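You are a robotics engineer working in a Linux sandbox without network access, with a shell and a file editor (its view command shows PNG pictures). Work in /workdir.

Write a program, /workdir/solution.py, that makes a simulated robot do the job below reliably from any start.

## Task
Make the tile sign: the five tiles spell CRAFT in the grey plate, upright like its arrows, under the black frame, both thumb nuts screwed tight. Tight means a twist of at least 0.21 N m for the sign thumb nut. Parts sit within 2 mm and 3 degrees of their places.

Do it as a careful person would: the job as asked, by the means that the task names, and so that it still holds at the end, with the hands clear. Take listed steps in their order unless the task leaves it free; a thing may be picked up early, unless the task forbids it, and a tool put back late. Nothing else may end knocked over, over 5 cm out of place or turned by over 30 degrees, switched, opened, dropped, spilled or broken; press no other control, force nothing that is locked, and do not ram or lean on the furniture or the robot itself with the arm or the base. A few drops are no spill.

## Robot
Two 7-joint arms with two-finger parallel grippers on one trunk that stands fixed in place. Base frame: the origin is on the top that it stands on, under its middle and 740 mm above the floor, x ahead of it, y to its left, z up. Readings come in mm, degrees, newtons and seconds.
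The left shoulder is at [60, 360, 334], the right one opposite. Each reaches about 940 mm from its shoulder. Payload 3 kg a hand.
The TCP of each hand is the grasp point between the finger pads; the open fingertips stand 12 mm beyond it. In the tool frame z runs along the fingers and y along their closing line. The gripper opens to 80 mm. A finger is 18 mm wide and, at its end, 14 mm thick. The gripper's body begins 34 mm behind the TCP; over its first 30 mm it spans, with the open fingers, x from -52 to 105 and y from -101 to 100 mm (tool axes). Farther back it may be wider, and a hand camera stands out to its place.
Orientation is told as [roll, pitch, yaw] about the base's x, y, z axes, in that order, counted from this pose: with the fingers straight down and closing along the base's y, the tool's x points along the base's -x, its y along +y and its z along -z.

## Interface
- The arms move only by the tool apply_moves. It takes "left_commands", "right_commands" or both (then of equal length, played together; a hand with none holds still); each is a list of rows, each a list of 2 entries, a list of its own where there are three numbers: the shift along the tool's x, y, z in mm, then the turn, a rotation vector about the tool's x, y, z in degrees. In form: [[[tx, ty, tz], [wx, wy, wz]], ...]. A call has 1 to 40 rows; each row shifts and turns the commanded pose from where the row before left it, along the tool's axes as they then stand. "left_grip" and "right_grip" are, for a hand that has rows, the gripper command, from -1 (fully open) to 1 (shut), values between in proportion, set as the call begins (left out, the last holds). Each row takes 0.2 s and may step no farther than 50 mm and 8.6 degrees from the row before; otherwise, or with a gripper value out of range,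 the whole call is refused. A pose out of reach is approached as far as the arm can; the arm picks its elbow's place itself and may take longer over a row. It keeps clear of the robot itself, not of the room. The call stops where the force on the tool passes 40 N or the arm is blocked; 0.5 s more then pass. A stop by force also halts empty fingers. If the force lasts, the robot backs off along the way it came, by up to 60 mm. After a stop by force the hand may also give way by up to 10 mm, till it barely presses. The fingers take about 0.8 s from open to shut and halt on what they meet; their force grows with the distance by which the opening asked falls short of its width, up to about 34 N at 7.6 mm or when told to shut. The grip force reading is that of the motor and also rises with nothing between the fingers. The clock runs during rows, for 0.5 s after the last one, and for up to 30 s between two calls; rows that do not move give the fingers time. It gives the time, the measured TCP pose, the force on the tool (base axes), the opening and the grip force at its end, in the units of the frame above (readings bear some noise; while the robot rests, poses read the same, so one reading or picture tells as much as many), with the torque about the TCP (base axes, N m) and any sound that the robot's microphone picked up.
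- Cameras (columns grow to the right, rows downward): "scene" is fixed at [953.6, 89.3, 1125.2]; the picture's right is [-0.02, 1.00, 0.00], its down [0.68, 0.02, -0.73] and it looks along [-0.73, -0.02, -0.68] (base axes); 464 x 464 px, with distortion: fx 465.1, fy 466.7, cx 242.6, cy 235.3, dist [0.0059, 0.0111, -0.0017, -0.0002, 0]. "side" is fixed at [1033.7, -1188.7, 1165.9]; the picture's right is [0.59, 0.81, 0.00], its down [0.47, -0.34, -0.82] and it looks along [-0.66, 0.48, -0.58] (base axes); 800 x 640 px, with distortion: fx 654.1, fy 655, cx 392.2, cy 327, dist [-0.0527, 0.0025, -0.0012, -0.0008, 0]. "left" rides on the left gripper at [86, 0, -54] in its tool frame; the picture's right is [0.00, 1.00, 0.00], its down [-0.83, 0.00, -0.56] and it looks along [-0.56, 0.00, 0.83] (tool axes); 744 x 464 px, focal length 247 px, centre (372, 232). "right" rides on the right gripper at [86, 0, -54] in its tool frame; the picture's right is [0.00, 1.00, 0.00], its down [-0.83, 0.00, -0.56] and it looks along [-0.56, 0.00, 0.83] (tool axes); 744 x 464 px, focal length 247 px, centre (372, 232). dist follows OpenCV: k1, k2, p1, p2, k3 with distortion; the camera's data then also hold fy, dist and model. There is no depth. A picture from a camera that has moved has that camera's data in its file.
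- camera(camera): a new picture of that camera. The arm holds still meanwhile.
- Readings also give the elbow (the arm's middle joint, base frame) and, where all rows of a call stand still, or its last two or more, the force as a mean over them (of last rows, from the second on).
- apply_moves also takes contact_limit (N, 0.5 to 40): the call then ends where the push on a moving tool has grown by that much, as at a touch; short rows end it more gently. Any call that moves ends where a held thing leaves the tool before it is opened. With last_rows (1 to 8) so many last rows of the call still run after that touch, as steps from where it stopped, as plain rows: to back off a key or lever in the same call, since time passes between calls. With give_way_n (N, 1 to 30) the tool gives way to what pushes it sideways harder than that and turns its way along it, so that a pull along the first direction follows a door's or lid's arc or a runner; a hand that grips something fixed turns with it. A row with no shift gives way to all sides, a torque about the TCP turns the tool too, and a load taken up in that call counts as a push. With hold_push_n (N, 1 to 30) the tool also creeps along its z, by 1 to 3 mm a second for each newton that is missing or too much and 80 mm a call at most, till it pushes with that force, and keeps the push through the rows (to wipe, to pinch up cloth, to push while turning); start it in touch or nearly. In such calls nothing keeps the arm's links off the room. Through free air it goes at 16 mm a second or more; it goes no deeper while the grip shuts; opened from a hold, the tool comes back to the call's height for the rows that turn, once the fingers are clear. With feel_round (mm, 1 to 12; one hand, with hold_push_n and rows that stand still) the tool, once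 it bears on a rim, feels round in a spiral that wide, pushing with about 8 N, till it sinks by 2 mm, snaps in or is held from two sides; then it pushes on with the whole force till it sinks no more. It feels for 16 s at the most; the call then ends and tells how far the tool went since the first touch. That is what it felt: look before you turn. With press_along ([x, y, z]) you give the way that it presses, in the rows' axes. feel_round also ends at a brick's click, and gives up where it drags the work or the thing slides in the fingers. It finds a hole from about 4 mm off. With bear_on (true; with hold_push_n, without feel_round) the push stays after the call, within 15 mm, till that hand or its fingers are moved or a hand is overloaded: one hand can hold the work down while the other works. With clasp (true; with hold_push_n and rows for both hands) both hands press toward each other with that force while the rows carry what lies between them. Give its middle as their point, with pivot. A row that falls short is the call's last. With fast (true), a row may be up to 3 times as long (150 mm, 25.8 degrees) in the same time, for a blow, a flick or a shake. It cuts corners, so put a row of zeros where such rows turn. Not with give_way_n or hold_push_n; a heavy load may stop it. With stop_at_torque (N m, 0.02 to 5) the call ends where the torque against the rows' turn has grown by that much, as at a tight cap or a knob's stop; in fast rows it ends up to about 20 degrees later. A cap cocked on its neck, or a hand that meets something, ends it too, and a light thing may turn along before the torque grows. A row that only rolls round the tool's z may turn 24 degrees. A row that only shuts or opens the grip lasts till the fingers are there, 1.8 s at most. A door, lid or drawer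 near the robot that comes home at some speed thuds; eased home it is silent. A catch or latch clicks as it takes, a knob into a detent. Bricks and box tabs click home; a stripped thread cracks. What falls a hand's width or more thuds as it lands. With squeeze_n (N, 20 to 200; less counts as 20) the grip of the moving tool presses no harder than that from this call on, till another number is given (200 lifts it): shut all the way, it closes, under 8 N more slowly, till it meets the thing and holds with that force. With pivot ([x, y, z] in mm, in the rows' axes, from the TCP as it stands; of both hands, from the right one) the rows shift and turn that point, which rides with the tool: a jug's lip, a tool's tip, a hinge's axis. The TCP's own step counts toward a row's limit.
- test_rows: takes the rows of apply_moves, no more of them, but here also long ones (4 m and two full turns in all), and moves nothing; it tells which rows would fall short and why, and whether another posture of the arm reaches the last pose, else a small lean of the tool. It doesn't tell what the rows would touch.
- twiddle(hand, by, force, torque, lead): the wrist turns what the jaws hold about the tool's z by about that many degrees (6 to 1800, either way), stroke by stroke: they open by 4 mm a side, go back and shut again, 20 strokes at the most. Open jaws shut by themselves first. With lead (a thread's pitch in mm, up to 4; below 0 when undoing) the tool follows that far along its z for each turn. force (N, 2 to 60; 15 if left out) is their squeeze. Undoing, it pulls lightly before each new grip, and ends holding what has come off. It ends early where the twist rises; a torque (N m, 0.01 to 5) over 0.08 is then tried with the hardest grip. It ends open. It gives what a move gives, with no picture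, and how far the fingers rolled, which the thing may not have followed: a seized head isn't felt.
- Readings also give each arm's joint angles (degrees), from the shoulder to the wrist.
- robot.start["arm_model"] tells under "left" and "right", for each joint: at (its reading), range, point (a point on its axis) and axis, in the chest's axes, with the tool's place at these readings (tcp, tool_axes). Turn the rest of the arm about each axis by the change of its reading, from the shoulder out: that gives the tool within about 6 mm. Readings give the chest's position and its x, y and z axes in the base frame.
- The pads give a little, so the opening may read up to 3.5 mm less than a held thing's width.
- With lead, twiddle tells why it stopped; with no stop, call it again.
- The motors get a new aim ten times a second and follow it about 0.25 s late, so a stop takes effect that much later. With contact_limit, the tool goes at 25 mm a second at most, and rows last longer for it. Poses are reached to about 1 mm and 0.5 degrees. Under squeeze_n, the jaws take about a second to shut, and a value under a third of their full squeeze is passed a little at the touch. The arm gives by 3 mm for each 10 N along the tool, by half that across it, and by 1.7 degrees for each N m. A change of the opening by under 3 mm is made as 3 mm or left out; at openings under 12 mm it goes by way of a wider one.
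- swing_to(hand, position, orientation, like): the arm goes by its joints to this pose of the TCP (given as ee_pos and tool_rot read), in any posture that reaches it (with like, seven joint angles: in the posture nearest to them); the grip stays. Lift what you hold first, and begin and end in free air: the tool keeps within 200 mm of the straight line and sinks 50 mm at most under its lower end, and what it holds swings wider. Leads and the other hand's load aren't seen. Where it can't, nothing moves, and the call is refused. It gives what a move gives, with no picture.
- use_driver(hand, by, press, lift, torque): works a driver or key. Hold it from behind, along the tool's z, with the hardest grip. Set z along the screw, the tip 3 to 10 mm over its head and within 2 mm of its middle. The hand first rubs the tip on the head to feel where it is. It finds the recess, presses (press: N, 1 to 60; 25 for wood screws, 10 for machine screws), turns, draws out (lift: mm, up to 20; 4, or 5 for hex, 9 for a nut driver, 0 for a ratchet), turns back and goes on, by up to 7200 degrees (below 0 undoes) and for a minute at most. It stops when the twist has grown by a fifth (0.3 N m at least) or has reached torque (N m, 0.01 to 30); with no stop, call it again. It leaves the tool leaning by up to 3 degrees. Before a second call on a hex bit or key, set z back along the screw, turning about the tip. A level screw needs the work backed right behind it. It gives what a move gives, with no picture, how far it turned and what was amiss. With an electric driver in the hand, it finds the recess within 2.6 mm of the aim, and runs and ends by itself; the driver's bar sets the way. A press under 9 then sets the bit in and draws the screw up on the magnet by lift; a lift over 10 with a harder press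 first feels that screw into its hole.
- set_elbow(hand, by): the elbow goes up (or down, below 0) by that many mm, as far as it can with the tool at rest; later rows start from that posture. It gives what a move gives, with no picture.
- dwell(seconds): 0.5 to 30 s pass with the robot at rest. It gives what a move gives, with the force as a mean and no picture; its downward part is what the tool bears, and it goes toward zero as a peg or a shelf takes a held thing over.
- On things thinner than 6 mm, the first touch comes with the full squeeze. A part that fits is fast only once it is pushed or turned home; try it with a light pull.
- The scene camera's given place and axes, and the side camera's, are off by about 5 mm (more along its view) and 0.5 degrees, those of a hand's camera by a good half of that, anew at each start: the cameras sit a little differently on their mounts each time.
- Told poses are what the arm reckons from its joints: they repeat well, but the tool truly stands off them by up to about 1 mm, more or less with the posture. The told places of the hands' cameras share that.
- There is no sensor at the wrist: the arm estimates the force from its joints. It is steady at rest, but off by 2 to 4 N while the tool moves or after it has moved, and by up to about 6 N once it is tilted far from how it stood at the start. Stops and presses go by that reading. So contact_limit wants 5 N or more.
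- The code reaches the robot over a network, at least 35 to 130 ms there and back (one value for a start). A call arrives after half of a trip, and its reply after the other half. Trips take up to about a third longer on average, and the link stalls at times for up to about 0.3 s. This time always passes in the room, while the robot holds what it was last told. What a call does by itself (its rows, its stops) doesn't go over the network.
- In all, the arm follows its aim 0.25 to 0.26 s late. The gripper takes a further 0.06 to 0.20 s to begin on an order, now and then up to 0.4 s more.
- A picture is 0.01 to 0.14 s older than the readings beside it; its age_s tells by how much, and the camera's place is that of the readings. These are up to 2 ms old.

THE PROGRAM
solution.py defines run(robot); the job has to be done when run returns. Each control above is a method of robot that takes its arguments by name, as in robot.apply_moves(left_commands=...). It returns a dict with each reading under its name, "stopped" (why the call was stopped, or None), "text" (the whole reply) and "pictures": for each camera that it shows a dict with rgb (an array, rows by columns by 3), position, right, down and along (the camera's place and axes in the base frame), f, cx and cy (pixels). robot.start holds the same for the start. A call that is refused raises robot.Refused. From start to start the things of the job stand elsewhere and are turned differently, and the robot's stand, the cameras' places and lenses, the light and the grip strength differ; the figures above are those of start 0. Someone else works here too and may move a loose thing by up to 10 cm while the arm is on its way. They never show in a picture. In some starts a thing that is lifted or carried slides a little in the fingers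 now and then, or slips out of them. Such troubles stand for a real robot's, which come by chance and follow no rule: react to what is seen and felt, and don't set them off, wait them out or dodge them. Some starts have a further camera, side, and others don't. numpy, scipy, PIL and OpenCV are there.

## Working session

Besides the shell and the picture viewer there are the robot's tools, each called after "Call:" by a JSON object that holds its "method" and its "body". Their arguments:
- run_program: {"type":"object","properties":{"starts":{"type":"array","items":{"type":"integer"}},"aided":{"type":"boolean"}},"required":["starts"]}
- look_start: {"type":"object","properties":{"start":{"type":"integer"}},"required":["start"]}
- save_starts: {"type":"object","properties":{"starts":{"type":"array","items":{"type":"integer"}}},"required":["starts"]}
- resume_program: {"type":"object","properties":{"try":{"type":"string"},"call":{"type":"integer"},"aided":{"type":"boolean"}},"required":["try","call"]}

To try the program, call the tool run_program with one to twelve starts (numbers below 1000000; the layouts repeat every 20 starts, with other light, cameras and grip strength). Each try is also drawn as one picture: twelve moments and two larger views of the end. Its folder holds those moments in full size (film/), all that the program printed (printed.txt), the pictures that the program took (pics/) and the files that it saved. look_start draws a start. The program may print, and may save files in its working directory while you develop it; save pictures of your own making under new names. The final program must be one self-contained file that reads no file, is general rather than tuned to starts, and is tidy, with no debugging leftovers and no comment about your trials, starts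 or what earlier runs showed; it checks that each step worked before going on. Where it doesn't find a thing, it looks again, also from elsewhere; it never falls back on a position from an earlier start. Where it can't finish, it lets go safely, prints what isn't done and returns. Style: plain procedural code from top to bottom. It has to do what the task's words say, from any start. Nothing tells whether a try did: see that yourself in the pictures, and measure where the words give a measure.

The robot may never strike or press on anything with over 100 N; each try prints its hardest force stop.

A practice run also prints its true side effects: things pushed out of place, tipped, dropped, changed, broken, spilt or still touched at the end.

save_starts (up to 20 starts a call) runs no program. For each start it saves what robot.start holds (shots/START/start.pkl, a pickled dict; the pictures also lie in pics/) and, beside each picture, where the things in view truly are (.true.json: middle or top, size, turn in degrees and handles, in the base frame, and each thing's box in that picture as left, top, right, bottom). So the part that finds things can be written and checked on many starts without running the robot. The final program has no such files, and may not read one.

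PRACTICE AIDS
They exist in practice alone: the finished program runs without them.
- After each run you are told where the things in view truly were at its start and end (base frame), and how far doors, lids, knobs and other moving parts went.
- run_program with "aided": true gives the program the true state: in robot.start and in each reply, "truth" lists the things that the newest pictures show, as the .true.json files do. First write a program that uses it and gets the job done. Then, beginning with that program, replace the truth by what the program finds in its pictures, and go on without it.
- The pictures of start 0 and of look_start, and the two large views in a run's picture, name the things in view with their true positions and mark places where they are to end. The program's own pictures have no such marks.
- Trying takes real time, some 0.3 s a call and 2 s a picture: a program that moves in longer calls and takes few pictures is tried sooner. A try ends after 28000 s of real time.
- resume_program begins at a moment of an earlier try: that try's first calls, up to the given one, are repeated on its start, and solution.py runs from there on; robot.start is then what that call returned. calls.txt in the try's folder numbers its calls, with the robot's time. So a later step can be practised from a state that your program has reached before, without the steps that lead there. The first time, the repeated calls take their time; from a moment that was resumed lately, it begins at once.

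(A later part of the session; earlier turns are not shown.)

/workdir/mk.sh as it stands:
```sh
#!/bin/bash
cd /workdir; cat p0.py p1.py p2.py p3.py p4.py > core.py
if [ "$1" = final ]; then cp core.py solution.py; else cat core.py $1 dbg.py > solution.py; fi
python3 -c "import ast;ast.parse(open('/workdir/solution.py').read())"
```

```bash
cd /workdir && cat p4.py; cat dbg.py; cat res.py; cat lg; cat sh.py; cat dv.py
```

```text
# ---------------------------------------------------------------- picking up

def width_of(name):
    return 2 * NUT_RADIUS if name in NUTS else RAIL_WIDTH if name == "frame" else 2 * TILE_HALF


def grasps(name, pose):
    """The ways to hold a thing: the tool's pose in the thing's frame, and whether it can be fitted held so."""
    if name == "frame":
        return [(pointing_down((0, rail, FINGERTIP - 4.8), yaw), True)
                for rail in (-RAIL_MIDDLE, RAIL_MIDDLE) for yaw in (0, 180)]
    if name in HUES:
        depth, yaws = 7.0, range(0, 360, 90)
    elif tilt_of(pose) < 12:
        depth, yaws = 7.5, np.arange(0, 360, 30) - yaw_of(pose)
    else:
        depth, yaws = 7.0, np.degrees(np.arctan2(pose[2, 1], pose[2, 0])) + np.array([0, 180])
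    ways = []
    for yaw in yaws:
        grasp = pointing_down((0, 0, 0), yaw)
        tool = pose @ grasp
        lean = np.degrees(np.arctan2(tool[2, 0], -tool[2, 2]))
        for kept in {float(np.clip(lean, -most / 3, most)) for most in (30, 18)}:
            bent = grasp @ pose_of(axes=turn("y", kept - lean))
            bent = pose_of((0, 0, -depth), bent[:3, :3]) @ pose_of((0, 0, -FINGERTIP))
            ways.append((bent, abs(lean - kept) < 3 and (name in NUTS or yaw % 180 == 0)))
    return ways


def crowding(job, name, tool):
    """How many mm the open hand at this pose lacks to be clear of the other things."""
    inner = width_of(name) / 2
    points = carry(tool, [(x, side * y, FINGERTIP) for x in (-9, 0, 9) for side in (-1, 1)
                          for y in np.linspace(inner + 1, inner + 20, 4)]
                   + [(x, y, -34) for x in np.linspace(-52, 105, 6) for y in np.linspace(-100, 100, 9)])
    lack = max(16 - points[24:, 2].min(), 0)
    for neighbour, pose in job["where"].items():
        if neighbour != name and neighbour not in job["held"].values():
            local, extent = carry(np.linalg.inv(pose), points), solid(neighbour).max(0)
            gap = (np.linalg.norm(local[:, :2], axis=1) - extent[0] if neighbour in NUTS
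                   else (np.abs(local[:, :2]) - extent[:2]).max(1))
            lack = max(lack, np.minimum(3 - gap, 1 - local[:, 2]).max())
    return lack


def studs_free(job):
    return [end for end in (-1, 1) if end not in job["screwed"].values()]


def over_stud(job, hand, end):
    """The best tool pose for setting a nut on this stud, and its effort."""
    plate = job["where"]["plate"]
    position = carry(plate, (end * STUD_AT, 0, STUD_TOP + NUT_HEIGHT + 4 - PLATE_TOP))
    tools = [pointing_down(position, yaw_of(plate) + spin) for spin in (60, 120, -60, -120)]
    return min(((effort(hand, tool), tool) for tool in tools), key=lambda pair: pair[0])


def place_of(job, name, pose=None):
    """Where a tile or the frame belongs; the frame the way round that is nearer to pose."""
    plate = job["where"]["plate"]
    if name in HUES:
        return plate @ pocket(name)
    return plate @ pose_of((0, 0, TILE_THICK + FRAME_THICK), turn("z", 180 * (pose[:3, 0] @ plate[:3, 0] < 0)))


def effort_to_fit(job, hand, name, pose, grasp):
    if name in NUTS:
        return min(over_stud(job, hand, end)[0] for end in studs_free(job))
    tool = place_of(job, name, pose) @ grasp
    cost = effort(hand, tool)
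    if name == "frame" and np.isfinite(cost + effort(hand, pose @ grasp)):
        cost += 100 * (np.ptp([easiest_posture(hand, end)[1][6] for end in (tool, pose @ grasp)]) > 150)
    return cost


def choose_grasp(job, name):
    """The easiest hand and grasp that the robot can reach, and whether the thing can go straight to its place."""
    pose, options = job["where"][name], []
    for hand in HANDS:
        for grasp, fits in grasps(name, pose):
            tool = pose @ grasp
            onward = effort_to_fit(job, hand, name, pose, grasp) if fits else np.inf
            failures = sum(who == hand and angle_between(tool, old) < 20 and apart(tool, old) < 25
                           for who, old in job["failed"])
            cost = (effort(hand, tool) + min(onward, 14) + 4 * crowding(job, name, tool) + 8 * failures
                    + 0.3 * (hand in job["parked"]) + 0.2 * tilt_between(grasp))
            if np.isfinite(cost):
                options.append((cost, hand, grasp, onward < 14))
    for _, hand, grasp, direct in sorted(options, key=lambda option: option[0]):
        park(job, other(hand))
        if some_posture_reaches(job, hand, pose @ grasp):
            return hand, grasp, direct
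    return None


def tilt_between(grasp):
    """How far a grasp leans from square to the thing's top."""
    return 180 - tilt_of(grasp)


def near_view(tool):
    """From where the hand takes a close look at what it is to grasp."""
    return shifted(tool, -tool[:3, 2] * max(CARRY_HEIGHT - tool[2, 3], 30) / -tool[2, 2])


def look_closely(job, hand, name):
    """Finds a thing again from where the hand is, or from higher up."""
    old = job["where"][name]
    view = look(job, hand)
    pose = spot(job, name, view, old[:3, 3], 25)
    if pose is None:
        pose = spot(job, name, view, old[:3, 3], 130)
    if pose is None and travel(job, hand, at_height(clear_above(hand, job["aim"][hand]), 200)):
        pose = spot(job, name, look(job, hand), old[:3, 3], 150)
    if pose is None:
        del job["where"][name]
    else:
        job["where"][name] = pose
    return pose


def matching(name, pose, old):
    """The same pose of a symmetric thing, turned to be like the old one."""
    spins = np.arange(0, 360, 2) if name in NUTS else (0, 180) if name == "frame" else (0,)
    return min((pose @ pose_of(axes=turn("z", spin)) for spin in spins), key=lambda new: angle_between(new, old))


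def holding(job, hand):
    name = job["held"][hand]
    return name is not None and abs(opening(job, hand) - width_of(name)) < 4.5


def let_go(job, hand):
    """Opens the fingers a little and draws the hand back."""
    set_fingers(job, hand, opening(job, hand) + 12)
    job["held"][hand] = None
    follow(job, hand, [near_view(job["aim"][hand])], 20.0)


def pick_up(job, name):
    """One attempt to grasp a thing. Returns the hand and whether it can go straight to its place, or None."""
    choice = choose_grasp(job, name)
    if choice is None:
        del job["where"][name]
        return None
    hand, grasp, direct = choice
    old = job["where"][name]
    job["failed"].append((hand, old @ grasp))
    set_fingers(job, hand, width_of(name) + 13)
    if name == "frame":
        across = min((pointing_down((*old[:2, 3], SWING_HEIGHT), yaw_of(old) + spin) for spin in (90, -90)),
                     key=lambda tool: effort(hand, tool))
        arrived = travel(job, hand, across)
    else:
        arrived = travel(job, hand, near_view(old @ grasp))
    pose = look_closely(job, hand, name) if arrived else None
    if pose is None:
        return None
    pose = matching(name, pose, old)
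    tool = pose @ grasp
    if apart(pose, old) > 14 or angle_between(pose, old) > 9:
        job["failed"].pop()
        return None
    if name == "frame" and not travel(job, hand, near_view(tool)) or not within_reach(job, hand, [near_view(tool), tool]):
        return None
    stopped = follow(job, hand, [near_view(tool), tool @ pose_of((0, 0, -14))], 15.0)
    stopped = stopped or follow(job, hand, [tool], 4.0, contact_limit=7)
    if stopped and np.linalg.norm(tool_pose(job, hand)[:3, 3] - tool[:3, 3]) > 2.5:
        follow(job, hand, [near_view(tool)], 20.0)
        return None
    set_fingers(job, hand, 0)
    job["held"][hand] = name
    if not holding(job, hand):
        let_go(job, hand)
        return None
    middle = carry(np.linalg.inv(tool_pose(job, hand)), pose[:3, 3])
    middle[1] = np.linalg.inv(grasp)[1, 3]
    job["grasp"][hand] = np.linalg.inv(pose_of(middle, grasp[:3, :3].T))
    job["failed"].pop()
    return hand, direct


def held_pose(job, hand):
    return tool_pose(job, hand) @ np.linalg.inv(job["grasp"][hand])


def see_in_hand(job, hand, view):
    """Measures how a tile or nut lies in the fingers, between which it can only slide and tip."""
    name, expected, axes = job["held"][hand], held_pose(job, hand), view["tool"][:3, :3]
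    edges = edges_of(job, name)

    def fitted(guess):
        return fit(edges, guess, [view], (4, 1, 3, 0.2, 5, 0.2), (6, 4, 2, 1.5, 1.5), axes=axes)

    pose, _, share, count = fitted(expected)
    if share < 0.85 or count < 12:
        turns = [axes @ turn("y", pitch) @ axes.T @ expected[:3, :3] for pitch in range(-45, 46, 6)]
        fits = [fitted(guess) for guess in sightings(view, edges, turns, expected[:3, 3], 30, 1.0, 4)]
        pose, _, share, count = max(fits + [(pose, None, share, count)], key=lambda result: result[2])
    if share < 0.7 or count < 12:
        return False
    job["grasp"][hand] = np.linalg.inv(pose) @ view["tool"]
    return True


# ---------------------------------------------------------------- putting down

def free_spot(job, hand, room):
    """A place on the bare table that both arms reach and that has this much room round it."""
    steps = np.arange(-TABLE_RADIUS, TABLE_RADIUS + 1, TABLE_CELL)
    points = TABLE_MIDDLE + np.stack(np.broadcast_arrays(steps[None], steps[:, None], 0.0), -1)
    bare = (job["bare"] > 0).astype(np.uint8)
    for name, pose in job["where"].items():
        if name not in job["held"].values():
            cells = (carry(pose, solid(name))[:, :2] - points[0, 0, :2]) / TABLE_CELL
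            cv2.fillConvexPoly(bare, cv2.convexHull(np.round(cells).astype(np.int32)), 0)
    clearance = cv2.distanceTransform(cv2.medianBlur(bare, 3), cv2.DIST_L2, 5) * TABLE_CELL
    reach = [np.linalg.norm(points[..., :2] - SHOULDER[side][:2], axis=2) for side in HANDS]
    cost = (20 * np.maximum(room - clearance, 0) + 0.3 * np.linalg.norm(points - job["aim"][hand][:3, 3], axis=2)
            + sum(10 * np.maximum(350 - far, 0) + 2 * np.maximum(far - 700, 0) for far in reach))
    return points.reshape(-1, 3)[np.argmin(cost)]


def set_down(job, hand):
    """Lays what the hand holds on a free part of the table, to take a better hold of it there."""
    name, grasp = job["held"][hand], job["grasp"][hand]
    height = NUT_HEIGHT if name in NUTS else FRAME_THICK if name == "frame" else TILE_THICK
    position = free_spot(job, hand, 70) + (0, 0, height)
    lean = np.clip(np.degrees(np.arctan2(grasp[2, 0], -grasp[2, 2])), -8, 25)
    tools = []
    for spin in range(0, 360, 30):
        axes = turn("z", heading(job["aim"][hand]) + spin) @ DOWN @ turn("y", lean)
        tools.append(pose_of(position - axes @ np.linalg.inv(grasp)[:3, 3], axes))
    tool = min(tools, key=lambda tool: effort(hand, tool) + angle_between(tool, job["aim"][hand]) / 100)
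    if travel(job, hand, at_height(tool, CARRY_HEIGHT)) and holding(job, hand):
        follow(job, hand, [shifted(tool, (0, 0, 16))], 15.0)
    if holding(job, hand):
        follow(job, hand, [at_height(job["aim"][hand], tool[2, 3] - 3)], 3.0, contact_limit=5)
    job["where"][name] = held_pose(job, hand)
    let_go(job, hand)


def see_plate(job, view, radius=130):
    """Updates the plate's pose from a view. Tells whether it was seen."""
    pose, share = refine(job, "plate", job["where"]["plate"], [view])
    if share < 0.8:
        pose = spot(job, "plate", view, job["where"]["plate"][:3, 3], radius)
    if pose is not None:
        job["where"]["plate"] = levelled(pose)
    return pose is not None


def seated(job, name, pose):
    place = place_of(job, name, pose)
    return apart(pose, place) < 1.8 and angle_between(pose, place) < 2.8 and abs(pose[2, 3] - place[2, 3]) < 2.2


def sight_load(job, hand, tool):
    """Carries a tile or nut to this pose and looks at it and at the plate. Tells whether it is held well enough."""
    name = job["held"][hand]
    for post in (tool, at_height(clear_above(hand, tool), 220)):
        if not travel(job, hand, post) or not holding(job, hand):
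            return False
        view = look(job, hand)
        if not see_in_hand(job, hand, view):
            return False
        if see_plate(job, hiding(view, carry(held_pose(job, hand), solid(name)))):
            grasp = job["grasp"][hand]
            return tilt_between(grasp) < 9 and abs(grasp[0, 3]) < 6 and 0 < grasp[2, 3] < 9.5
    return False


def lay_tile(job, hand):
    """Carries the held tile over its pocket, lines it up by eye and sets it in. Tells whether it came so far."""
    letter = job["held"][hand]
    for _ in range(4):
        planned = place_of(job, letter) @ job["grasp"][hand]
        if not sight_load(job, hand, at_height(planned, CARRY_HEIGHT)):
            return False
        goal = place_of(job, letter) @ job["grasp"][hand]
        if apart(goal, planned) > 10 or job["aim"][hand][2, 3] > 100:
            continue
        line_up(job, hand, shifted(goal, (0, 0, 12)))
        if sink(job, hand, goal[2, 3] - 0.5, 7) < 4.5 and holding(job, hand):
            job["where"][letter] = held_pose(job, hand)
            let_go(job, hand)
            return True
    return False


def check_tile(job, hand, letter):
    view = look(job, hand)
    pose = spot(job, letter, view, job["where"][letter][:3, 3], 20)
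    if pose is None:
        return False
    job["where"][letter] = pose
    return see_plate(job, hiding(view, carry(pose, solid(letter)))) and seated(job, letter, pose)


def watch_plate(job, hand, holder):
    """Posts a hand beyond the plate's end, clear of the holder's place, and has it look along the plate."""
    plate = job["where"]["plate"]
    outward = plate[:3, 0] * np.sign(plate[1, 0]) * SIDE[hand]
    distance = 215 if holder[:3, 0] @ outward < 0 else 265
    posts = [pointing_down(plate[:3, 3] + distance * outward + side * plate[:3, 1] + (0, 0, 90),
                           np.degrees(np.arctan2(-outward[1], -outward[0]))) for side in (0, -30, 30, -60, 60)]
    for post in sorted(posts, key=lambda post: effort(hand, post) + apart(post, posts[0]) / 20):
        if travel(job, hand, post):
            return see_plate(job, hiding(look(job, hand), carry(held_pose(job, other(hand)), solid("frame"))))
    return False


def see_frame_in_hand(job, hand):
    """Has the other hand measure how the frame lies in this one's fingers."""
    tool = tool_pose(job, hand)
    view = hiding(look(job, other(hand)), carry(tool, [(x, y, z) for x, y in rectangle(30, 104) for z in (-32, -120)]))
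    view = hiding(view, carry(tool, [(x, y, z) for x, y in rectangle(12, 32) for z in (13, -34)]))
    pose, _, share, count = fit(frame_edges(), held_pose(job, hand), [view], (5, 3, 3, 2, 2, 1), (9, 6, 4, 2, 1.5, 1.5))
    if share < 0.6 or count < 12:
        return False
    job["grasp"][hand] = np.linalg.inv(pose) @ tool
    return True


def lay_frame(job, hand):
    aside = at_height(job["aim"][hand], CARRY_HEIGHT)
    clear = STUD_TOP - PLATE_TOP - TILE_THICK

    def goal():
        return place_of(job, "frame", held_pose(job, hand)) @ job["grasp"][hand]

    for along in (0, 0, 1.0, -1.0, 0, 1.8, -1.8):
        if not travel(job, hand, aside) or not holding(job, hand):
            return False
        if not watch_plate(job, other(hand), goal()):
            continue
        if not travel(job, hand, at_height(goal(), CARRY_HEIGHT)) or not holding(job, hand):
            return False
        for height, leeway in ((7, 0.5), (2.5, 0.13)):
            if not see_frame_in_hand(job, hand):
                return False
            line_up(job, hand, shifted(goal(), along * job["where"]["plate"][:3, 0] + (0, 0, clear + height)), leeway)
        if sink(job, hand, goal()[2, 3] + clear - 6) > 2.5 or not see_frame_in_hand(job, hand):
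            continue
        if tilt_of(held_pose(job, hand)) > 0.9:
            continue
        sink(job, hand, goal()[2, 3] - 0.3, 8)
        job["where"]["frame"] = held_pose(job, hand)
        let_go(job, hand)
        return True
    return False


PROBES = [(0, 0), (1.4, 0), (-1.4, 0), (0.7, 1.2), (-0.7, -1.2), (-0.7, 1.2), (0.7, -1.2), (2.7, 0), (-2.7, 0)]


def screw_on(job, hand):
    name = job["held"][hand]
    end = min(studs_free(job), key=lambda end: over_stud(job, hand, end)[0])
    for _ in range(4):
        planned = over_stud(job, hand, end)[1]
        if not sight_load(job, hand, at_height(planned, 78)):
            return False
        tip = carry(job["where"]["plate"], (end * STUD_AT, 0, STUD_TOP - PLATE_TOP))
        goal = pose_of(tip + (0, 0, NUT_HEIGHT), levelled(held_pose(job, hand))[:3, :3]) @ job["grasp"][hand]
        if apart(goal, planned) > 10 or job["aim"][hand][2, 3] > 100:
            continue
        for x, y in PROBES:
            line_up(job, hand, goal @ pose_of((x, y, -3.5)))
            short = sink(job, hand, goal[2, 3] - 9)
            if short < 5.5:
                return True
    return False


def check_frame(job, hand, name):
    view = look(job, other(hand))
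    pose, share = refine(job, name, job["where"][name], [view])
    print(_f(pose), share, _f(place_of(job, name, pose)))
    look(job, hand)
    job["where"][name] = pose
    return True


def bring(job, name, fit_in, check):
    """Brings a thing to its place, finding it anew whenever it has been moved or has slipped."""
    for _ in range(14):
        if name not in job["where"] and not survey(job, [name]):
            return False
        picked = pick_up(job, name)
        if picked is None:
            continue
        hand, direct = picked
        if direct and fit_in(job, hand):
            if check(job, hand, name):
                return True
        elif holding(job, hand):
            set_down(job, hand)
        else:
            job["where"][name] = at_height(levelled(held_pose(job, hand)), 20)
            let_go(job, hand)
            look_closely(job, hand, name)
    return False


def begin(robot):
    job = {"robot": robot, "now": robot.start, "where": {}, "done": [], "screwed": {}, "failed": [], "parked": set(),
           "held": dict.fromkeys(HANDS), "grasp": {}, "mount": {hand: np.zeros(6) for hand in HANDS},
           "bare": np.zeros((int(2 * TABLE_RADIUS / TABLE_CELL) + 1,) * 2, int)}
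    job["aim"] = {hand: tool_pose(job, hand) for hand in HANDS}
    return job


def work(job):
    for letter in WORD:
        if letter not in job["done"] and bring(job, letter, lay_tile, check_tile):
            job["done"].append(letter)
    bring(job, "frame", lay_frame, check_frame)


def run(robot):
    job = begin(robot)
    survey(job, ["plate", "frame", *WORD, *NUTS])
    for hand in HANDS:
        calibrate(job, hand)
    work(job)


# ---- debug wrapper
import pickle as _pk, time as _time
np.set_printoptions(suppress=True, linewidth=200, precision=2)
_D = {'depth': 0, 'n': 0, 'calls': 0, 'job': None}
def _f(x):
    if isinstance(x, np.ndarray) and x.shape == (4, 4):
        if x[2, 2] < 0: return 'T[%.1f %.1f %.1f|%.1f t%.1f]' % (*x[:3, 3], heading(x), 180 - tilt_of(x))
        return 'P[%.1f %.1f %.1f|%.1f t%.1f]' % (*x[:3, 3], yaw_of(x), tilt_of(x))
    if isinstance(x, np.ndarray): return str(x) if x.size < 9 else 'arr'
    if isinstance(x, dict): return 'v%d' % x.get('id', -1) if 'image' in x else ''
    if isinstance(x, (list, tuple)): return '(' + ' '.join(_f(y) for y in x) + ')'
    if isinstance(x, float): return '%.2f' % x
    return '' if callable(x) else str(x)[:70]
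def _trace(name, enter=False, extra=None):
    fn = globals().get(name)
    if fn is None: return
    def w(*a, **k):
        if enter: print(' ' * _D['depth'] + '>' + name, ' '.join(_f(x) for x in a))
        _D['depth'] += 1
        try: r = fn(*a, **k)
        finally: _D['depth'] -= 1
        print(' ' * _D['depth'] + name, '' if enter else ' '.join(_f(x) for x in a), '=', _f(r), extra(*a) if extra else '')
        return r
    globals()[name] = w
_act = act
def act(job, control, **k):
    _D['job'] = job; _D['calls'] += 1
    try: r = _act(job, control, **k)
    except job['robot'].Refused as e:
        print(' ' * _D['depth'] + '#%d REFUSED' % _D['calls'], control, e); raise
    if control == 'test_rows':
        if 'fall short' in r['text'] and 'another posture' not in r['text'] or 'fall short' in r['text'] and len(list(k.values())[0]) > 1: print(' ' * _D['depth'] + '#%d test' % _D['calls'], r['text'][:170])
    elif control != 'camera':
        h = k.get('hand') or ('left' if 'left_commands' in k else 'right')
        snd = [l for l in r['text'].split('\n') if 'sound' in l or 'heard' in l or 'micro' in l]
        print(' ' * _D['depth'] + '#%d %.0fs %s %s' % (_D['calls'], r['clock'], h[0], control[:5]), _f(tool_pose(job, h)), 'w%.1f' % opening(job, h), 'q', np.round(r[h + '_joint angles']).astype(int), 'E', np.round(r[h + '_elbow']).astype(int), 'F', r[h + '_ft_force'], ('STOP ' + r['stopped'][:110]) if r['stopped'] else '', *snd)
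        if control == 'twiddle': print('   TW', k, r[h + '_moment'], [l for l in r['text'].split('\n') if not l.startswith(('left_', 'right_', 'chest', 'clock'))])
    return r
_look = look
def look(job, hand):
    v = _look(job, hand); v['id'] = _D['calls']
    tr = job['now'].get('truth')
    _pk.dump(dict({k: x for k, x in v.items() if k not in ('image', 'free')}, hand=hand, opening=opening(job, hand), job={k: x for k, x in job.items() if k not in ('robot', 'now', 'bare')}, n=_D['calls'], jpg=cv2.imencode('.png', np.round(v['image']).astype(np.uint8))[1], truth=tr), open('v%03d.pkl' % _D['calls'], 'wb'))
    return v
for _n in ('bring', 'pick_up', 'survey', 'set_down', 'lay_tile', 'lay_frame', 'screw_on', 'turn_over'): _trace(_n, True)
for _n in ('spot', 'choose_grasp', 'check_tile', 'check_frame', 'check_nut', 'sink', 'line_up', 'see_frame_in_hand', 'sight_load'): _trace(_n)
_trace('calibrate', True, lambda job, hand: (job['mount'][hand], _f(job['where'].get('plate'))))
_trace('see_in_hand', False, lambda job, hand, v: _f(job['grasp'][hand]))
_trace('see_plate', False, lambda job, *a: _f(job['where'].get('plate')))
_fit = fit
def fit(*a, **k):
    import sys
    r = _fit(*a, **k); who = sys._getframe(1).f_code.co_name
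    if who not in ('refine', '<listcomp>'): print(' ' * _D['depth'] + 'fit', who, _f(a[2]), _f(r[0]), '%.2f' % r[2], r[3])
    return r
_run = run
def run(robot):
    t = _time.time()
    try: _run(robot)
    finally:
        job = _D['job']
        if job: _pk.dump({k: x for k, x in job.items() if k not in ('robot', 'now')}, open('job.pkl', 'wb'))
        for i in range(14): print(' ' * 200)
        print('END', job and job['done'], job and job['screwed'], _D['calls'], 'calls', int(_time.time() - t), 's')
# usage: res.py RUN (end | viewcall) [code]  -> builds a solution.py that resumes
import sys,pickle,glob,base64,zlib,subprocess
run=glob.glob('/workdir/runs/%03d_*'%int(sys.argv[1]))[0] if sys.argv[1].isdigit() else '/workdir/runs/'+sys.argv[1]
end=pickle.load(open(run+'/job.pkl','rb'))
job=end if sys.argv[2]=='end' else dict(pickle.load(open(run+'/v%03d.pkl'%int(sys.argv[2]),'rb'))['job'],bare=end['bare'])
code=sys.argv[3] if len(sys.argv)>3 else 'work(job)'
blob=base64.b64encode(zlib.compress(pickle.dumps(job))).decode()
open('/workdir/x_res.py','w').write(f'''

def run(robot):
    import pickle,base64,zlib
    job=begin(robot) if 'left_ee_pos' in robot.start else begin(type('R',(),dict(start=robot.dwell(seconds=0.5))))
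    job['robot']=robot
    job.update(pickle.loads(zlib.decompress(base64.b64decode("{blob}"))))
'''+''.join('    '+l+'\n' for l in code.split('\n')))
subprocess.run(['/workdir/mk.sh','x_res.py'])
#!/bin/bash
grep -v '^ *$' /workdir/runs/$1*/printed.txt | sed 's/ E \[[^]]*\]//; s/stopped in row/row/; s/the force on the tool changed by as much as/touch/' | cut -c1-${2:-175}
from dv import *
run=int(sys.argv[1]) if sys.argv[1].isdigit() else sys.argv[1]
ns=[int(a) for a in sys.argv[2].split(',')]
s=float(sys.argv[3]) if len(sys.argv)>3 else 1
box=tuple(int(a) for a in sys.argv[4].split(',')) if len(sys.argv)>4 else None
ims=[draw(lv(run,n)[0],(),s,box) for n in ns]
save(ims,'a.png',min(len(ims),max(1,1600//ims[0].shape[1])))
import pickle,cv2,numpy as np,sys,os
exec(open('/workdir/core.py').read())
np.set_printoptions(suppress=True,precision=2,linewidth=200)
def lv(run,n):
    import glob
    d=pickle.load(open(glob.glob(f'/workdir/runs/{run:03d}_*/v{n:03d}.pkl')[0] if not isinstance(run,str) else f'/workdir/runs/{run}/v{n:03d}.pkl','rb'))
    im=cv2.imdecode(d['jpg'],1).astype(np.float32)
    pic={'rgb':im,'position':d['told'][0],'right':d['told'][1][0],'down':d['told'][1][1],'along':d['told'][1][2],'f':d['f'],'cx':d['centre'][0]+.5,'cy':d['centre'][1]+.5}
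    v=make_view(pic,d['tool'],d['opening'],d['mount']); v['image']=im; v['id']=n
    return v,d
def draw(v,items=(),s=2,box=None,label=None):
    im=np.clip(v['image'],0,255).astype(np.uint8)
    x0,y0,x1,y1=box or (0,0,im.shape[1],im.shape[0])
    im=cv2.resize(im[y0:y1,x0:x1],None,fx=s,fy=s,interpolation=cv2.INTER_CUBIC)
    for edges,pose in items:
        rows,hits,normals,found,sure,off=find_edges(v,edges,pose,3)
        px=project(v,carry(pose,rows[:,:3]))
        for p,f,su,o in zip(px,found,sure,off):
            c=(0,255,0) if f and abs(o)<0.9 else (255,0,0)
            if not su: c=(0,120,255) if c[0]==0 else (255,160,0)
            cv2.circle(im,tuple(int(round(t)) for t in ((p-(x0,y0)+.5)*s-.5)),1,c,-1)
    cv2.putText(im,label or 'v%d'%v['id'],(4,16),0,0.6,(255,255,0),2)
    return im
def save(ims,out,cols=2):
    ims=list(ims)
    while len(ims)%cols: ims.append(ims[0]*0)
    cv2.imwrite('/workdir/v/'+out,np.vstack([np.hstack(ims[i:i+cols]) for i in range(0,len(ims),cols)])[...,::-1])
def P(x):
    if x is None: return None
    return '[%.1f %.1f %.1f|%.1f t%.1f]' % (*x[:3, 3], yaw_of(x), tilt_of(x))
```

View /workdir/start0/pics/000_side.png

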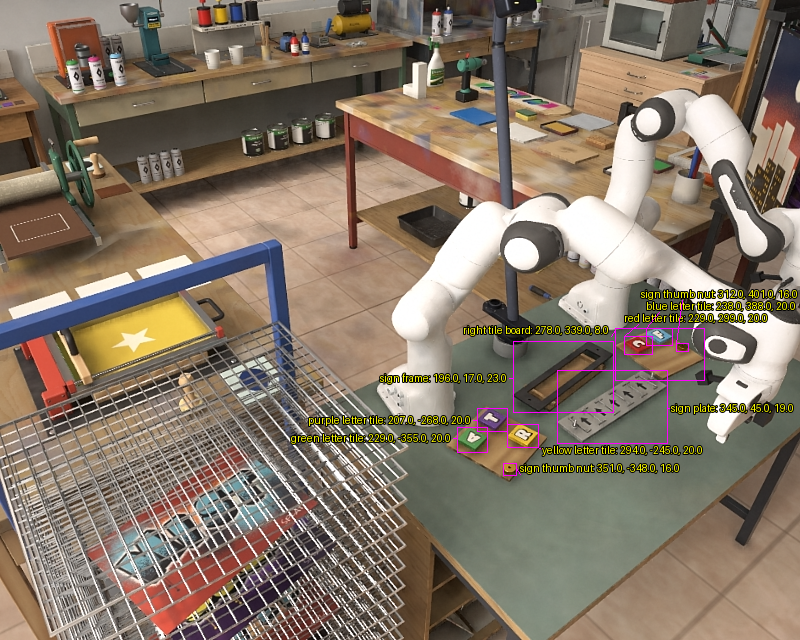

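```bash
cd /workdir && ls runs && ./lg 014 260 | tail -60; cat x_res.py | cut -c1-200; ls runs/014*; tail -5 runs/014*/calls.txt | cut -c1-250
```

```text
002_start18
003_start0
004_start0
005_start0
006_start8
006_start9
007_start8
008_start8
009_start8
010_start8
011_start8
012_start8
013_start8
014_start8
>pick_up  second nut
  #1 298s r apply T[292.8 -75.3 135.3|86.8 t0.1] w29.9 q [ 49  -7   1 162   0  24 -36] F [1.1, -0.8, -1.0] 
  #2 301s r swing T[430.5 -389.3 539.8|-0.0 t0.2] w29.9 q [ -4 -32   0 119   0  93  -4] F [0.3, -1.7, -0.7] 
 choose_grasp  second nut = (left T[0.0 0.0 4.5|-120.0 t0.0] True) 
 #4 302s l apply T[271.0 139.1 101.0|-93.0 t0.2] w42.3 q [ -9 -14  68 170  42  20 -75] F [1.0, -2.0, 1.1] 
 #5 303s l apply T[271.5 138.3 135.5|-92.9 t0.2] w42.3 q [ -1 -27  60 170  46  32 -78] F [1.2, -0.5, 0.2] 
 #6 307s l swing T[290.9 -378.3 134.3|-119.7 t0.1] w42.3 q [ 71  56   3  62  -2  63 -46] F [-0.6, -2.3, 0.1] 
 #8 308s l apply T[290.8 -377.9 65.5|-119.7 t0.1] w42.3 q [ 71  62   3  61  -3  57 -46] F [0.6, -0.8, -1.2] 
 spot  second nut v9 [ 290.77 -378.13   20.96] 25 = P[292.9 -378.2 21.8|-0.0 t0.0] 
 #11 310s l apply T[293.1 -378.4 40.1|-119.7 t0.1] w42.3 q [ 71  65   3  59  -3  56 -46] F [1.0, -1.7, 0.1] 
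 #12 311s l apply T[292.5 -378.2 26.1|-119.7 t0.1] w42.3 q [ 71  67   3  58  -3  56 -46] F [1.0, -0.8, 0.3] 
 #13 313s l apply T[292.5 -378.3 26.2|-120.1 t0.1] w28.8 q [ 71  67   3  58  -3  56 -46] F [0.5, -1.3, -0.1] 
pick_up  = (left True) 
>screw_on  left
  #15 318s l apply T[269.8 85.4 78.1|-152.9 t0.2] w28.8 q [ 44   3   8 165  -3  12 -98] F [0.3, -1.5, 0.6] 
   fit fitted (v16) P[273.0 86.1 76.0|-32.9 t2.4] 0.89 16
  see_in_hand  left v16 = True T[-2.3 -2.3 2.3|-120.0 t2.3]
  see_plate  v16 = True P[261.0 -75.2 11.1|-93.0 t0.0]
 sight_load  left T[269.6 84.8 78.0|-153.1 t0.0] = True 
  #17 319s l apply T[266.8 84.1 64.4|-151.6 t2.2] w28.8 q [  42    7   11  165    5   10 -104] F [0.5, -2.1, 0.0] 
  #18 320s l apply T[266.4 84.0 60.6|-153.1 t2.2] w28.8 q [  42    8   11  164    4    9 -105] F [0.8, -0.9, -0.7] 
 line_up  left T[266.3 83.9 59.9|-152.9 t2.3] = None 
  #19 322s l apply T[266.5 84.4 50.6|-153.0 t2.2] w28.5 q [  45   10    8  164    6    7 -106] F [0.3, 0.0, 0.0] STOP row 5 (left hand): touch was asked; the commanded pose now li
 sink  left 47.37 = 3.23 
screw_on  = True 
   truth [('plate', [259.0, -75.0, 19.0], -93.0, 0), ('thumb', [281.0, 295.0, 16.0], 49.0, 0), ('thumb', [267.0, 85.0, 40.0], 10.0, 0)] [0.08, 0.06, 0.18]
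#20 372s l twidd T[265.9 86.0 49.3|-153.8 t2.4] w44.6 q [ 13  13  31 163 -31   9 -80] F [-0.1, -0.5, 0.4] 
   TW {'hand': 'left', 'by': 720, 'force': 15, 'lead': 1.0, 'torque': 0.3} [-0.04, 0.07, 0.16] ['fingers rolled: 720.0', 'strokes: 6']
   truth [('plate', [258.0, -74.0, 19.0], -93.0, 0), ('thumb', [281.0, 295.0, 16.0], 49.0, 0), ('thumb', [265.0, 86.0, 38.0], 11.0, 0)] [-0.04, 0.07, 0.16]
#22 423s l twidd T[265.8 87.5 47.2|-154.5 t2.8] w44.9 q [  3  15  37 162 -42  10 -73] F [0.9, -1.4, 0.0] 
   TW {'hand': 'left', 'by': 720, 'force': 15, 'lead': 1.0, 'torque': 0.3} [0.02, 0.29, 0.12] ['fingers rolled: 720.0', 'strokes: 6']
   truth [('plate', [258.0, -72.0, 19.0], -93.0, 0), ('thumb', [281.0, 295.0, 16.0], 49.0, 0), ('thumb', [265.0, 87.0, 36.0], 11.0, 0)] [0.02, 0.29, 0.12]
#24 474s l twidd T[264.5 87.6 46.3|-155.1 t2.6] w44.6 q [  2  16  38 161 -46  10 -70] F [1.1, -1.1, -0.9] 
   TW {'hand': 'left', 'by': 720, 'force': 15, 'lead': 1.0, 'torque': 0.3} [0.19, 0.23, 0.05] ['fingers rolled: 720.0', 'strokes: 6']
   truth [('plate', [257.0, -71.0, 19.0], -93.0, 0), ('thumb', [281.0, 295.0, 16.0], 49.0, 0), ('thumb', [265.0, 89.0, 34.0], 10.0, 0)] [0.19, 0.23, 0.05]
END ['C', 'R', 'A', 'F', 'T', 'frame'] {} 25 calls 300 s


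def run(robot):
    import pickle,base64,zlib
    job=begin(robot) if 'left_ee_pos' in robot.start else begin(type('R',(),dict(start=robot.dwell(seconds=0.5))))
    job['robot']=robot
    job.update(pickle.loads(zlib.decompress(base64.b64decode("eJztnX+UVOV9h3dhAUFrjVpjjYl6ItUay+GIRtMQZhQjxU2pImpsrLCwC7P83MzulmiiZ6sFRVcTcYzNqda0iiHE+jsnqYkOoZ4eNK3RAIemMbbxGCU2uiTVnBONbGdhBtnJzNw799
    job["done"]=list("CRAFT")+["frame"]
    def tr():
        print("   truth",[(x["name"][5:10],x["centre"],x["yaw"],x["tilt"]) for x in job["now"].get("truth",[]) if "nut" in x["name"] or "plate" in x["name"]], job["now"]["left_moment"])
    job["failed"]=[("right",pointing_down((291,-378,25),a)) for a in range(0,360,20)]
    hand,direct=pick_up(job,"second nut")
    screw_on(job,hand); tr()
    for k in range(3):
        r=act(job,"twiddle",hand=hand,by=720,force=15,lead=1.0,torque=0.3); look(job,hand); tr()
        if r["stopped"]: break
    
calls.txt
film
film.png
job.pkl
pics
printed.txt
solution.py
v009.pkl
v016.pkl
v021.pkl
v023.pkl
v025.pkl
269 372.1 s camera
270 422.9 s twiddle
271 422.9 s camera
272 473.7 s twiddle
273 473.8 s camera
```

```bash
cd /workdir && python3 res.py 14 end 'job["done"]=list("CRAFT")+["frame"]
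def tr():
    print("   truth",[(x["name"][5:10],x["centre"],x["yaw"],x["tilt"]) for x in job["now"].get("truth",[]) if "nut" in x["name"] or "plate" in x["name"]], job["now"]["left_moment"])
hand="left"
for k in range(2):
    r=act(job,"twiddle",hand=hand,by=720,force=15,lead=1.0,torque=0.3); print(r["text"]); print(r.keys()); look(job,hand); tr()
'
```

```text
(no output)
```

Call:
{"method": "resume_program", "body": {"try": "014_start8", "call": 273, "aided": true}}

```text
start 8: the program ran to its end; ended at 558 s after 4 calls; force stops 0; side effects: ts nut1 is still touched; picture: runs/015_start8/film.png
truly, at the start (base frame, mm): sign plate middle [251.0, -74.0, 19.0], turned -96.0 degrees; purple letter tile middle [392.0, 194.0, 20.0], turned -81.0 degrees; green letter tile middle [378.0, 283.0, 20.0], turned 9.0 degrees; yellow letter tile middle [303.0, 180.0, 20.0], turned -81.0 degrees; red letter tile middle [365.0, -341.0, 20.0], turned 179.0 degrees; blue letter tile middle [363.0, -431.0, 20.0], turned -91.0 degrees; sign frame middle [408.0, -77.0, 23.0], turned -83.0 degrees; sign thumb nut middle [281.0, 295.0, 16.0], turned 49.0 degrees; sign thumb nut middle [291.0, -377.0, 16.0], turned 41.0 degrees; frame rest board middle [408.0, -77.0, 10.0], turned -83.0 degrees; right tile board middle [319.0, -385.0, 8.0], turned -91.0 degrees; left tile board middle [340.0, 231.0, 8.0], turned -81.0 degrees; first print browser page middle [363.0, -792.0, 553.0], turned to -44.0 degrees (shut -55.0, open 55.0)
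truly, at the end (base frame, mm): sign plate middle [257.0, -72.0, 19.0], turned -93.0 degrees; purple letter tile middle [252.0, -187.0, 16.0], turned -93.0 degrees; green letter tile middle [257.0, -72.0, 16.0], turned -92.0 degrees; yellow letter tile middle [260.0, -14.0, 16.0], turned -93.0 degrees; red letter tile middle [262.0, 44.0, 16.0], turned -93.0 degrees; blue letter tile middle [255.0, -130.0, 16.0], turned -93.0 degrees; sign frame middle [257.0, -71.0, 25.0], turned -93.0 degrees; sign thumb nut middle [281.0, 295.0, 16.0], turned 49.0 degrees; sign thumb nut middle [265.0, 88.0, 34.0], turned -100.0 degrees; left tile board middle [340.0, 231.0, 8.0], turned -81.0 degrees; frame rest board middle [408.0, -77.0, 10.0], turned -83.0 degrees; first print browser page middle [363.0, -792.0, 553.0], turned to -44.0 degrees (shut -55.0, open 55.0)
truly, parts that move: first print browser page turns from -55 (shut) to 55 (open) degrees: -44 at the start, -44 to -44 on the way, -44 at the end
                               
                                                                                                                                                                                                        
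                                                                                                                                                                                                        
                                                                                                                                                                                                        
                                                                                                                                                                                                        
                                                                                                                                                                                                        
                                                                                                                                                                                                        
                                                                                                                                                                                                        
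                                                                                                                                                                                                        
                                                                                                                                                                                                        
                                                                                                                                                                                                        
                                                                                                                                                                                                        
                                                                                                                                                                                                        
END ['C', 'R', 'A', 'F', 'T', 'frame'] {} 4 calls 128 s
```

```bash
cd /workdir && ./lg 015 400
```

```text
#1 523s l twidd T[265.5 88.7 46.2|43.5 t2.4] w29.2 q [ -35   42   67  157  -83   36 -210] F [0.0, -1.8, -0.5] STOP the arm has no room for the strokes
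   TW {'hand': 'left', 'by': 720, 'force': 15, 'lead': 1.0, 'torque': 0.3} [0.07, 0.13, -0.02] ['fingers rolled: 140.0', 'strokes: 8', 'stopped: the arm has no room for the strokes']
clock: 523.4
left_ee_pos: [265.5, 88.7, 46.2]
left_tool_rot: [0.2, 2.4, 43.5]
left_ft_force: [0.0, -1.8, -0.5]
left_moment: [0.07, 0.13, -0.02]
left_gripper_width: 29.2
left_gripper_force: 18.0
left_joint angles: [-35.4, 41.7, 66.9, 156.7, -82.6, 35.9, -209.9]
left_elbow: [295.0, 434.0, 549.0]
right_ee_pos: [430.5, -389.4, 539.6]
right_tool_rot: [0.2, 0.1, 0.0]
right_ft_force: [1.6, -0.8, -1.5]
right_moment: [0.02, 0.23, -0.14]
right_gripper_width: 29.9
right_gripper_force: 0.1
right_joint angles: [-4.1, -31.6, -0.4, 118.9, 0.0, 92.8, -4.4]
right_elbow: [-35.0, -353.8, 646.1]
chest position: [-0.0, 0.2, 334.0]
chest axes: [[1.0, 0.0, 0.0], [0.0, 1.0, 0.0], [0.0, 0.0, 1.0]]
fingers rolled: 140.0
strokes: 8
stopped: the arm has no room for the strokes
dict_keys(['stopped', 'text', 'clock', 'left_ee_pos', 'left_tool_rot', 'left_ft_force', 'left_moment', 'left_gripper_width', 'left_gripper_force', 'left_joint angles', 'left_elbow', 'right_ee_pos', 'right_tool_rot', 'right_ft_force', 'right_moment', 'right_gripper_width', 'right_gripper_force', 'right_joint angles', 'right_elbow', 'chest position', 'chest axes', 'fingers rolled', 'strokes', 'truth
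   truth [('plate', [257.0, -72.0, 19.0], -93.0, 0), ('thumb', [281.0, 295.0, 16.0], 49.0, 0), ('thumb', [265.0, 88.0, 34.0], -100.0, 0)] [0.07, 0.13, -0.02]
#3 558s l twidd T[265.4 88.6 46.0|43.5 t2.4] w29.2 q [ -35   42   67  157  -83   36 -210] F [0.1, -2.2, -0.7] STOP the arm has no room for the strokes
   TW {'hand': 'left', 'by': 720, 'force': 15, 'lead': 1.0, 'torque': 0.3} [0.07, 0.11, -0.02] ['fingers rolled: 2.0', 'strokes: 5', 'stopped: the arm has no room for the strokes']
clock: 558.4
left_ee_pos: [265.4, 88.6, 46.0]
left_tool_rot: [0.2, 2.4, 43.5]
left_ft_force: [0.1, -2.2, -0.7]
left_moment: [0.07, 0.11, -0.02]
left_gripper_width: 29.2
left_gripper_force: 17.4
left_joint angles: [-35.4, 41.8, 66.9, 156.7, -82.7, 36.1, -209.9]
left_elbow: [294.9, 433.9, 548.0]
right_ee_pos: [430.5, -389.4, 539.6]
right_tool_rot: [0.2, 0.1, 0.0]
right_ft_force: [1.5, -0.8, -1.4]
right_moment: [0.03, 0.23, -0.14]
right_gripper_width: 29.9
right_gripper_force: 0.1
right_joint angles: [-4.1, -31.6, -0.4, 118.9, 0.0, 92.8, -4.4]
right_elbow: [-35.0, -353.8, 646.1]
chest position: [-0.0, 0.2, 334.0]
chest axes: [[1.0, 0.0, 0.0], [0.0, 1.0, 0.0], [0.0, 0.0, 1.0]]
fingers rolled: 2.0
strokes: 5
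stopped: the arm has no room for the strokes
dict_keys(['stopped', 'text', 'clock', 'left_ee_pos', 'left_tool_rot', 'left_ft_force', 'left_moment', 'left_gripper_width', 'left_gripper_force', 'left_joint angles', 'left_elbow', 'right_ee_pos', 'right_tool_rot', 'right_ft_force', 'right_moment', 'right_gripper_width', 'right_gripper_force', 'right_joint angles', 'right_elbow', 'chest position', 'chest axes', 'fingers rolled', 'strokes', 'truth
   truth [('plate', [257.0, -72.0, 19.0], -93.0, 0), ('thumb', [281.0, 295.0, 16.0], 49.0, 0), ('thumb', [265.0, 88.0, 34.0], -100.0, 0)] [0.07, 0.11, -0.02]
END ['C', 'R', 'A', 'F', 'T', 'frame'] {} 4 calls 128 s
```

View /workdir/runs/015_start8/film.png

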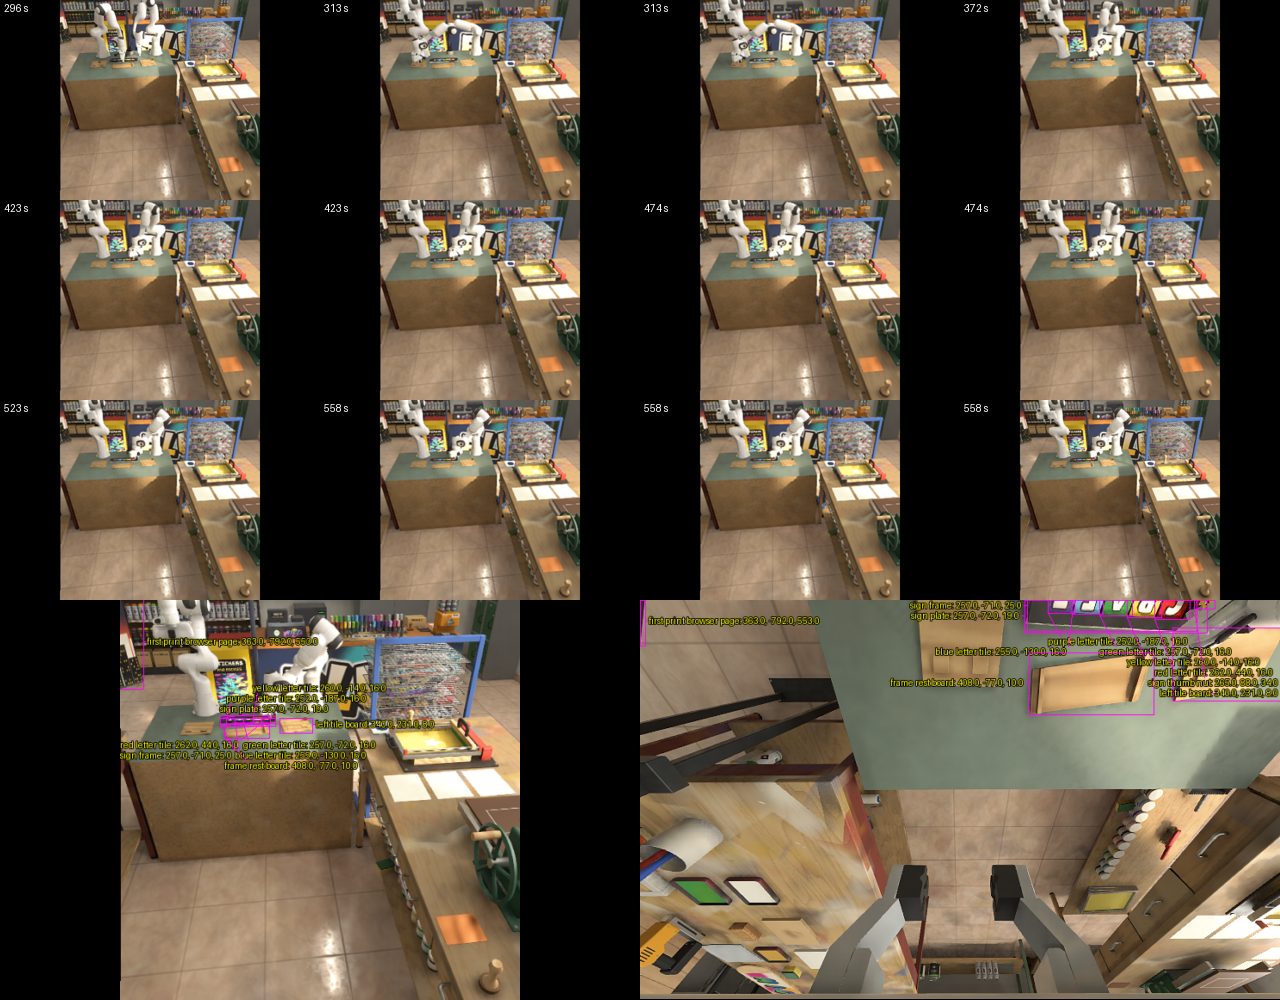

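```bash
cd /workdir && sed -i 's/^NUT_RADIUS, NUT_DISC, NUT_HEIGHT = .*/NUT_RADIUS, NUT_DISC, NUT_HEIGHT = 14.35, 9.9, 15.0/' p0.py && python3 res.py 14 end 'job["done"]=list("CRAFT")+["frame"]
def tr():
    print("   truth",[(x["name"][5:10],x["centre"],x["yaw"],x["tilt"]) for x in job["now"].get("truth",[]) if "nut" in x["name"] or "plate" in x["name"]], job["now"]["right_moment"])
job["held"]["left"]=None
job["aim"]["left"]=tool_pose(job,"left")
park(job,"left")
hand="right"
tool=pointing_down((265,88,85),60)
travel(job,hand,tool); set_fingers(job,hand,42)
v=look(job,hand); see_plate(job,v); n=spot(job,"second nut",v,(265,88,42),20); tr()
print(carry(job["where"]["plate"],[(160,0,0),(-160,0,0)]))
tool=pointing_down(n[:3,3]+(0,0,3.5),60)
line_up(job,hand,shifted(tool,(0,0,12))); sink(job,hand,tool[2,3])
r=act(job,"twiddle",hand=hand,by=720,force=15,lead=1.0,torque=0.3); print(r["text"]);  v=look(job,hand); see_plate(job,v); tr()
'
```

```text
(no output)
```

Call:
{"method": "resume_program", "body": {"try": "014_start8", "call": 273, "aided": true}}

```text
start 8: the program ran to its end; ended at 505 s after 12 calls; force stops 0; side effects: none; picture: runs/016_start8/film.png
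truly, at the start (base frame, mm): sign plate middle [251.0, -74.0, 19.0], turned -96.0 degrees; purple letter tile middle [392.0, 194.0, 20.0], turned -81.0 degrees; green letter tile middle [378.0, 283.0, 20.0], turned 9.0 degrees; yellow letter tile middle [303.0, 180.0, 20.0], turned -81.0 degrees; red letter tile middle [365.0, -341.0, 20.0], turned 179.0 degrees; blue letter tile middle [363.0, -431.0, 20.0], turned -91.0 degrees; sign frame middle [408.0, -77.0, 23.0], turned -83.0 degrees; sign thumb nut middle [281.0, 295.0, 16.0], turned 49.0 degrees; sign thumb nut middle [291.0, -377.0, 16.0], turned 41.0 degrees; frame rest board middle [408.0, -77.0, 10.0], turned -83.0 degrees; right tile board middle [319.0, -385.0, 8.0], turned -91.0 degrees; left tile board middle [340.0, 231.0, 8.0], turned -81.0 degrees; first print browser page middle [363.0, -792.0, 553.0], turned to -44.0 degrees (shut -55.0, open 55.0)
truly, at the end (base frame, mm): sign plate middle [258.0, -71.0, 19.0], turned -93.0 degrees; purple letter tile middle [252.0, -187.0, 16.0], turned -93.0 degrees; green letter tile middle [258.0, -71.0, 16.0], turned -93.0 degrees; yellow letter tile middle [261.0, -14.0, 16.0], turned -93.0 degrees; red letter tile middle [263.0, 44.0, 16.0], turned -93.0 degrees; blue letter tile middle [255.0, -129.0, 16.0], turned -93.0 degrees; sign frame middle [257.0, -71.0, 25.0], turned -93.0 degrees; sign thumb nut middle [281.0, 295.0, 16.0], turned 49.0 degrees; sign thumb nut middle [266.0, 88.0, 34.0], turned -101.0 degrees; left tile board middle [340.0, 231.0, 8.0], turned -81.0 degrees; frame rest board middle [408.0, -77.0, 10.0], turned -83.0 degrees
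truly, parts that move: first print browser page turns from -55 (shut) to 55 (open) degrees: -44 at the start, -44 to -44 on the way, -44 at the end
                               
                                                                                                                                                                                                        
                                                                                                                                                                                                        
                                                                                                                                                                                                        
                                                                                                                                                                                                        
                                                                                                                                                                                                        
                                                                                                                                                                                                        
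                                                                                                                                                                                                        
                                                                                                                                                                                                        
                                                                                                                                                                                                        
                                                                                                                                                                                                        
                                                                                                                                                                                                        
                                                                                                                                                                                                        
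END ['C', 'R', 'A', 'F', 'T', 'frame'] {} 12 calls 45 s
```

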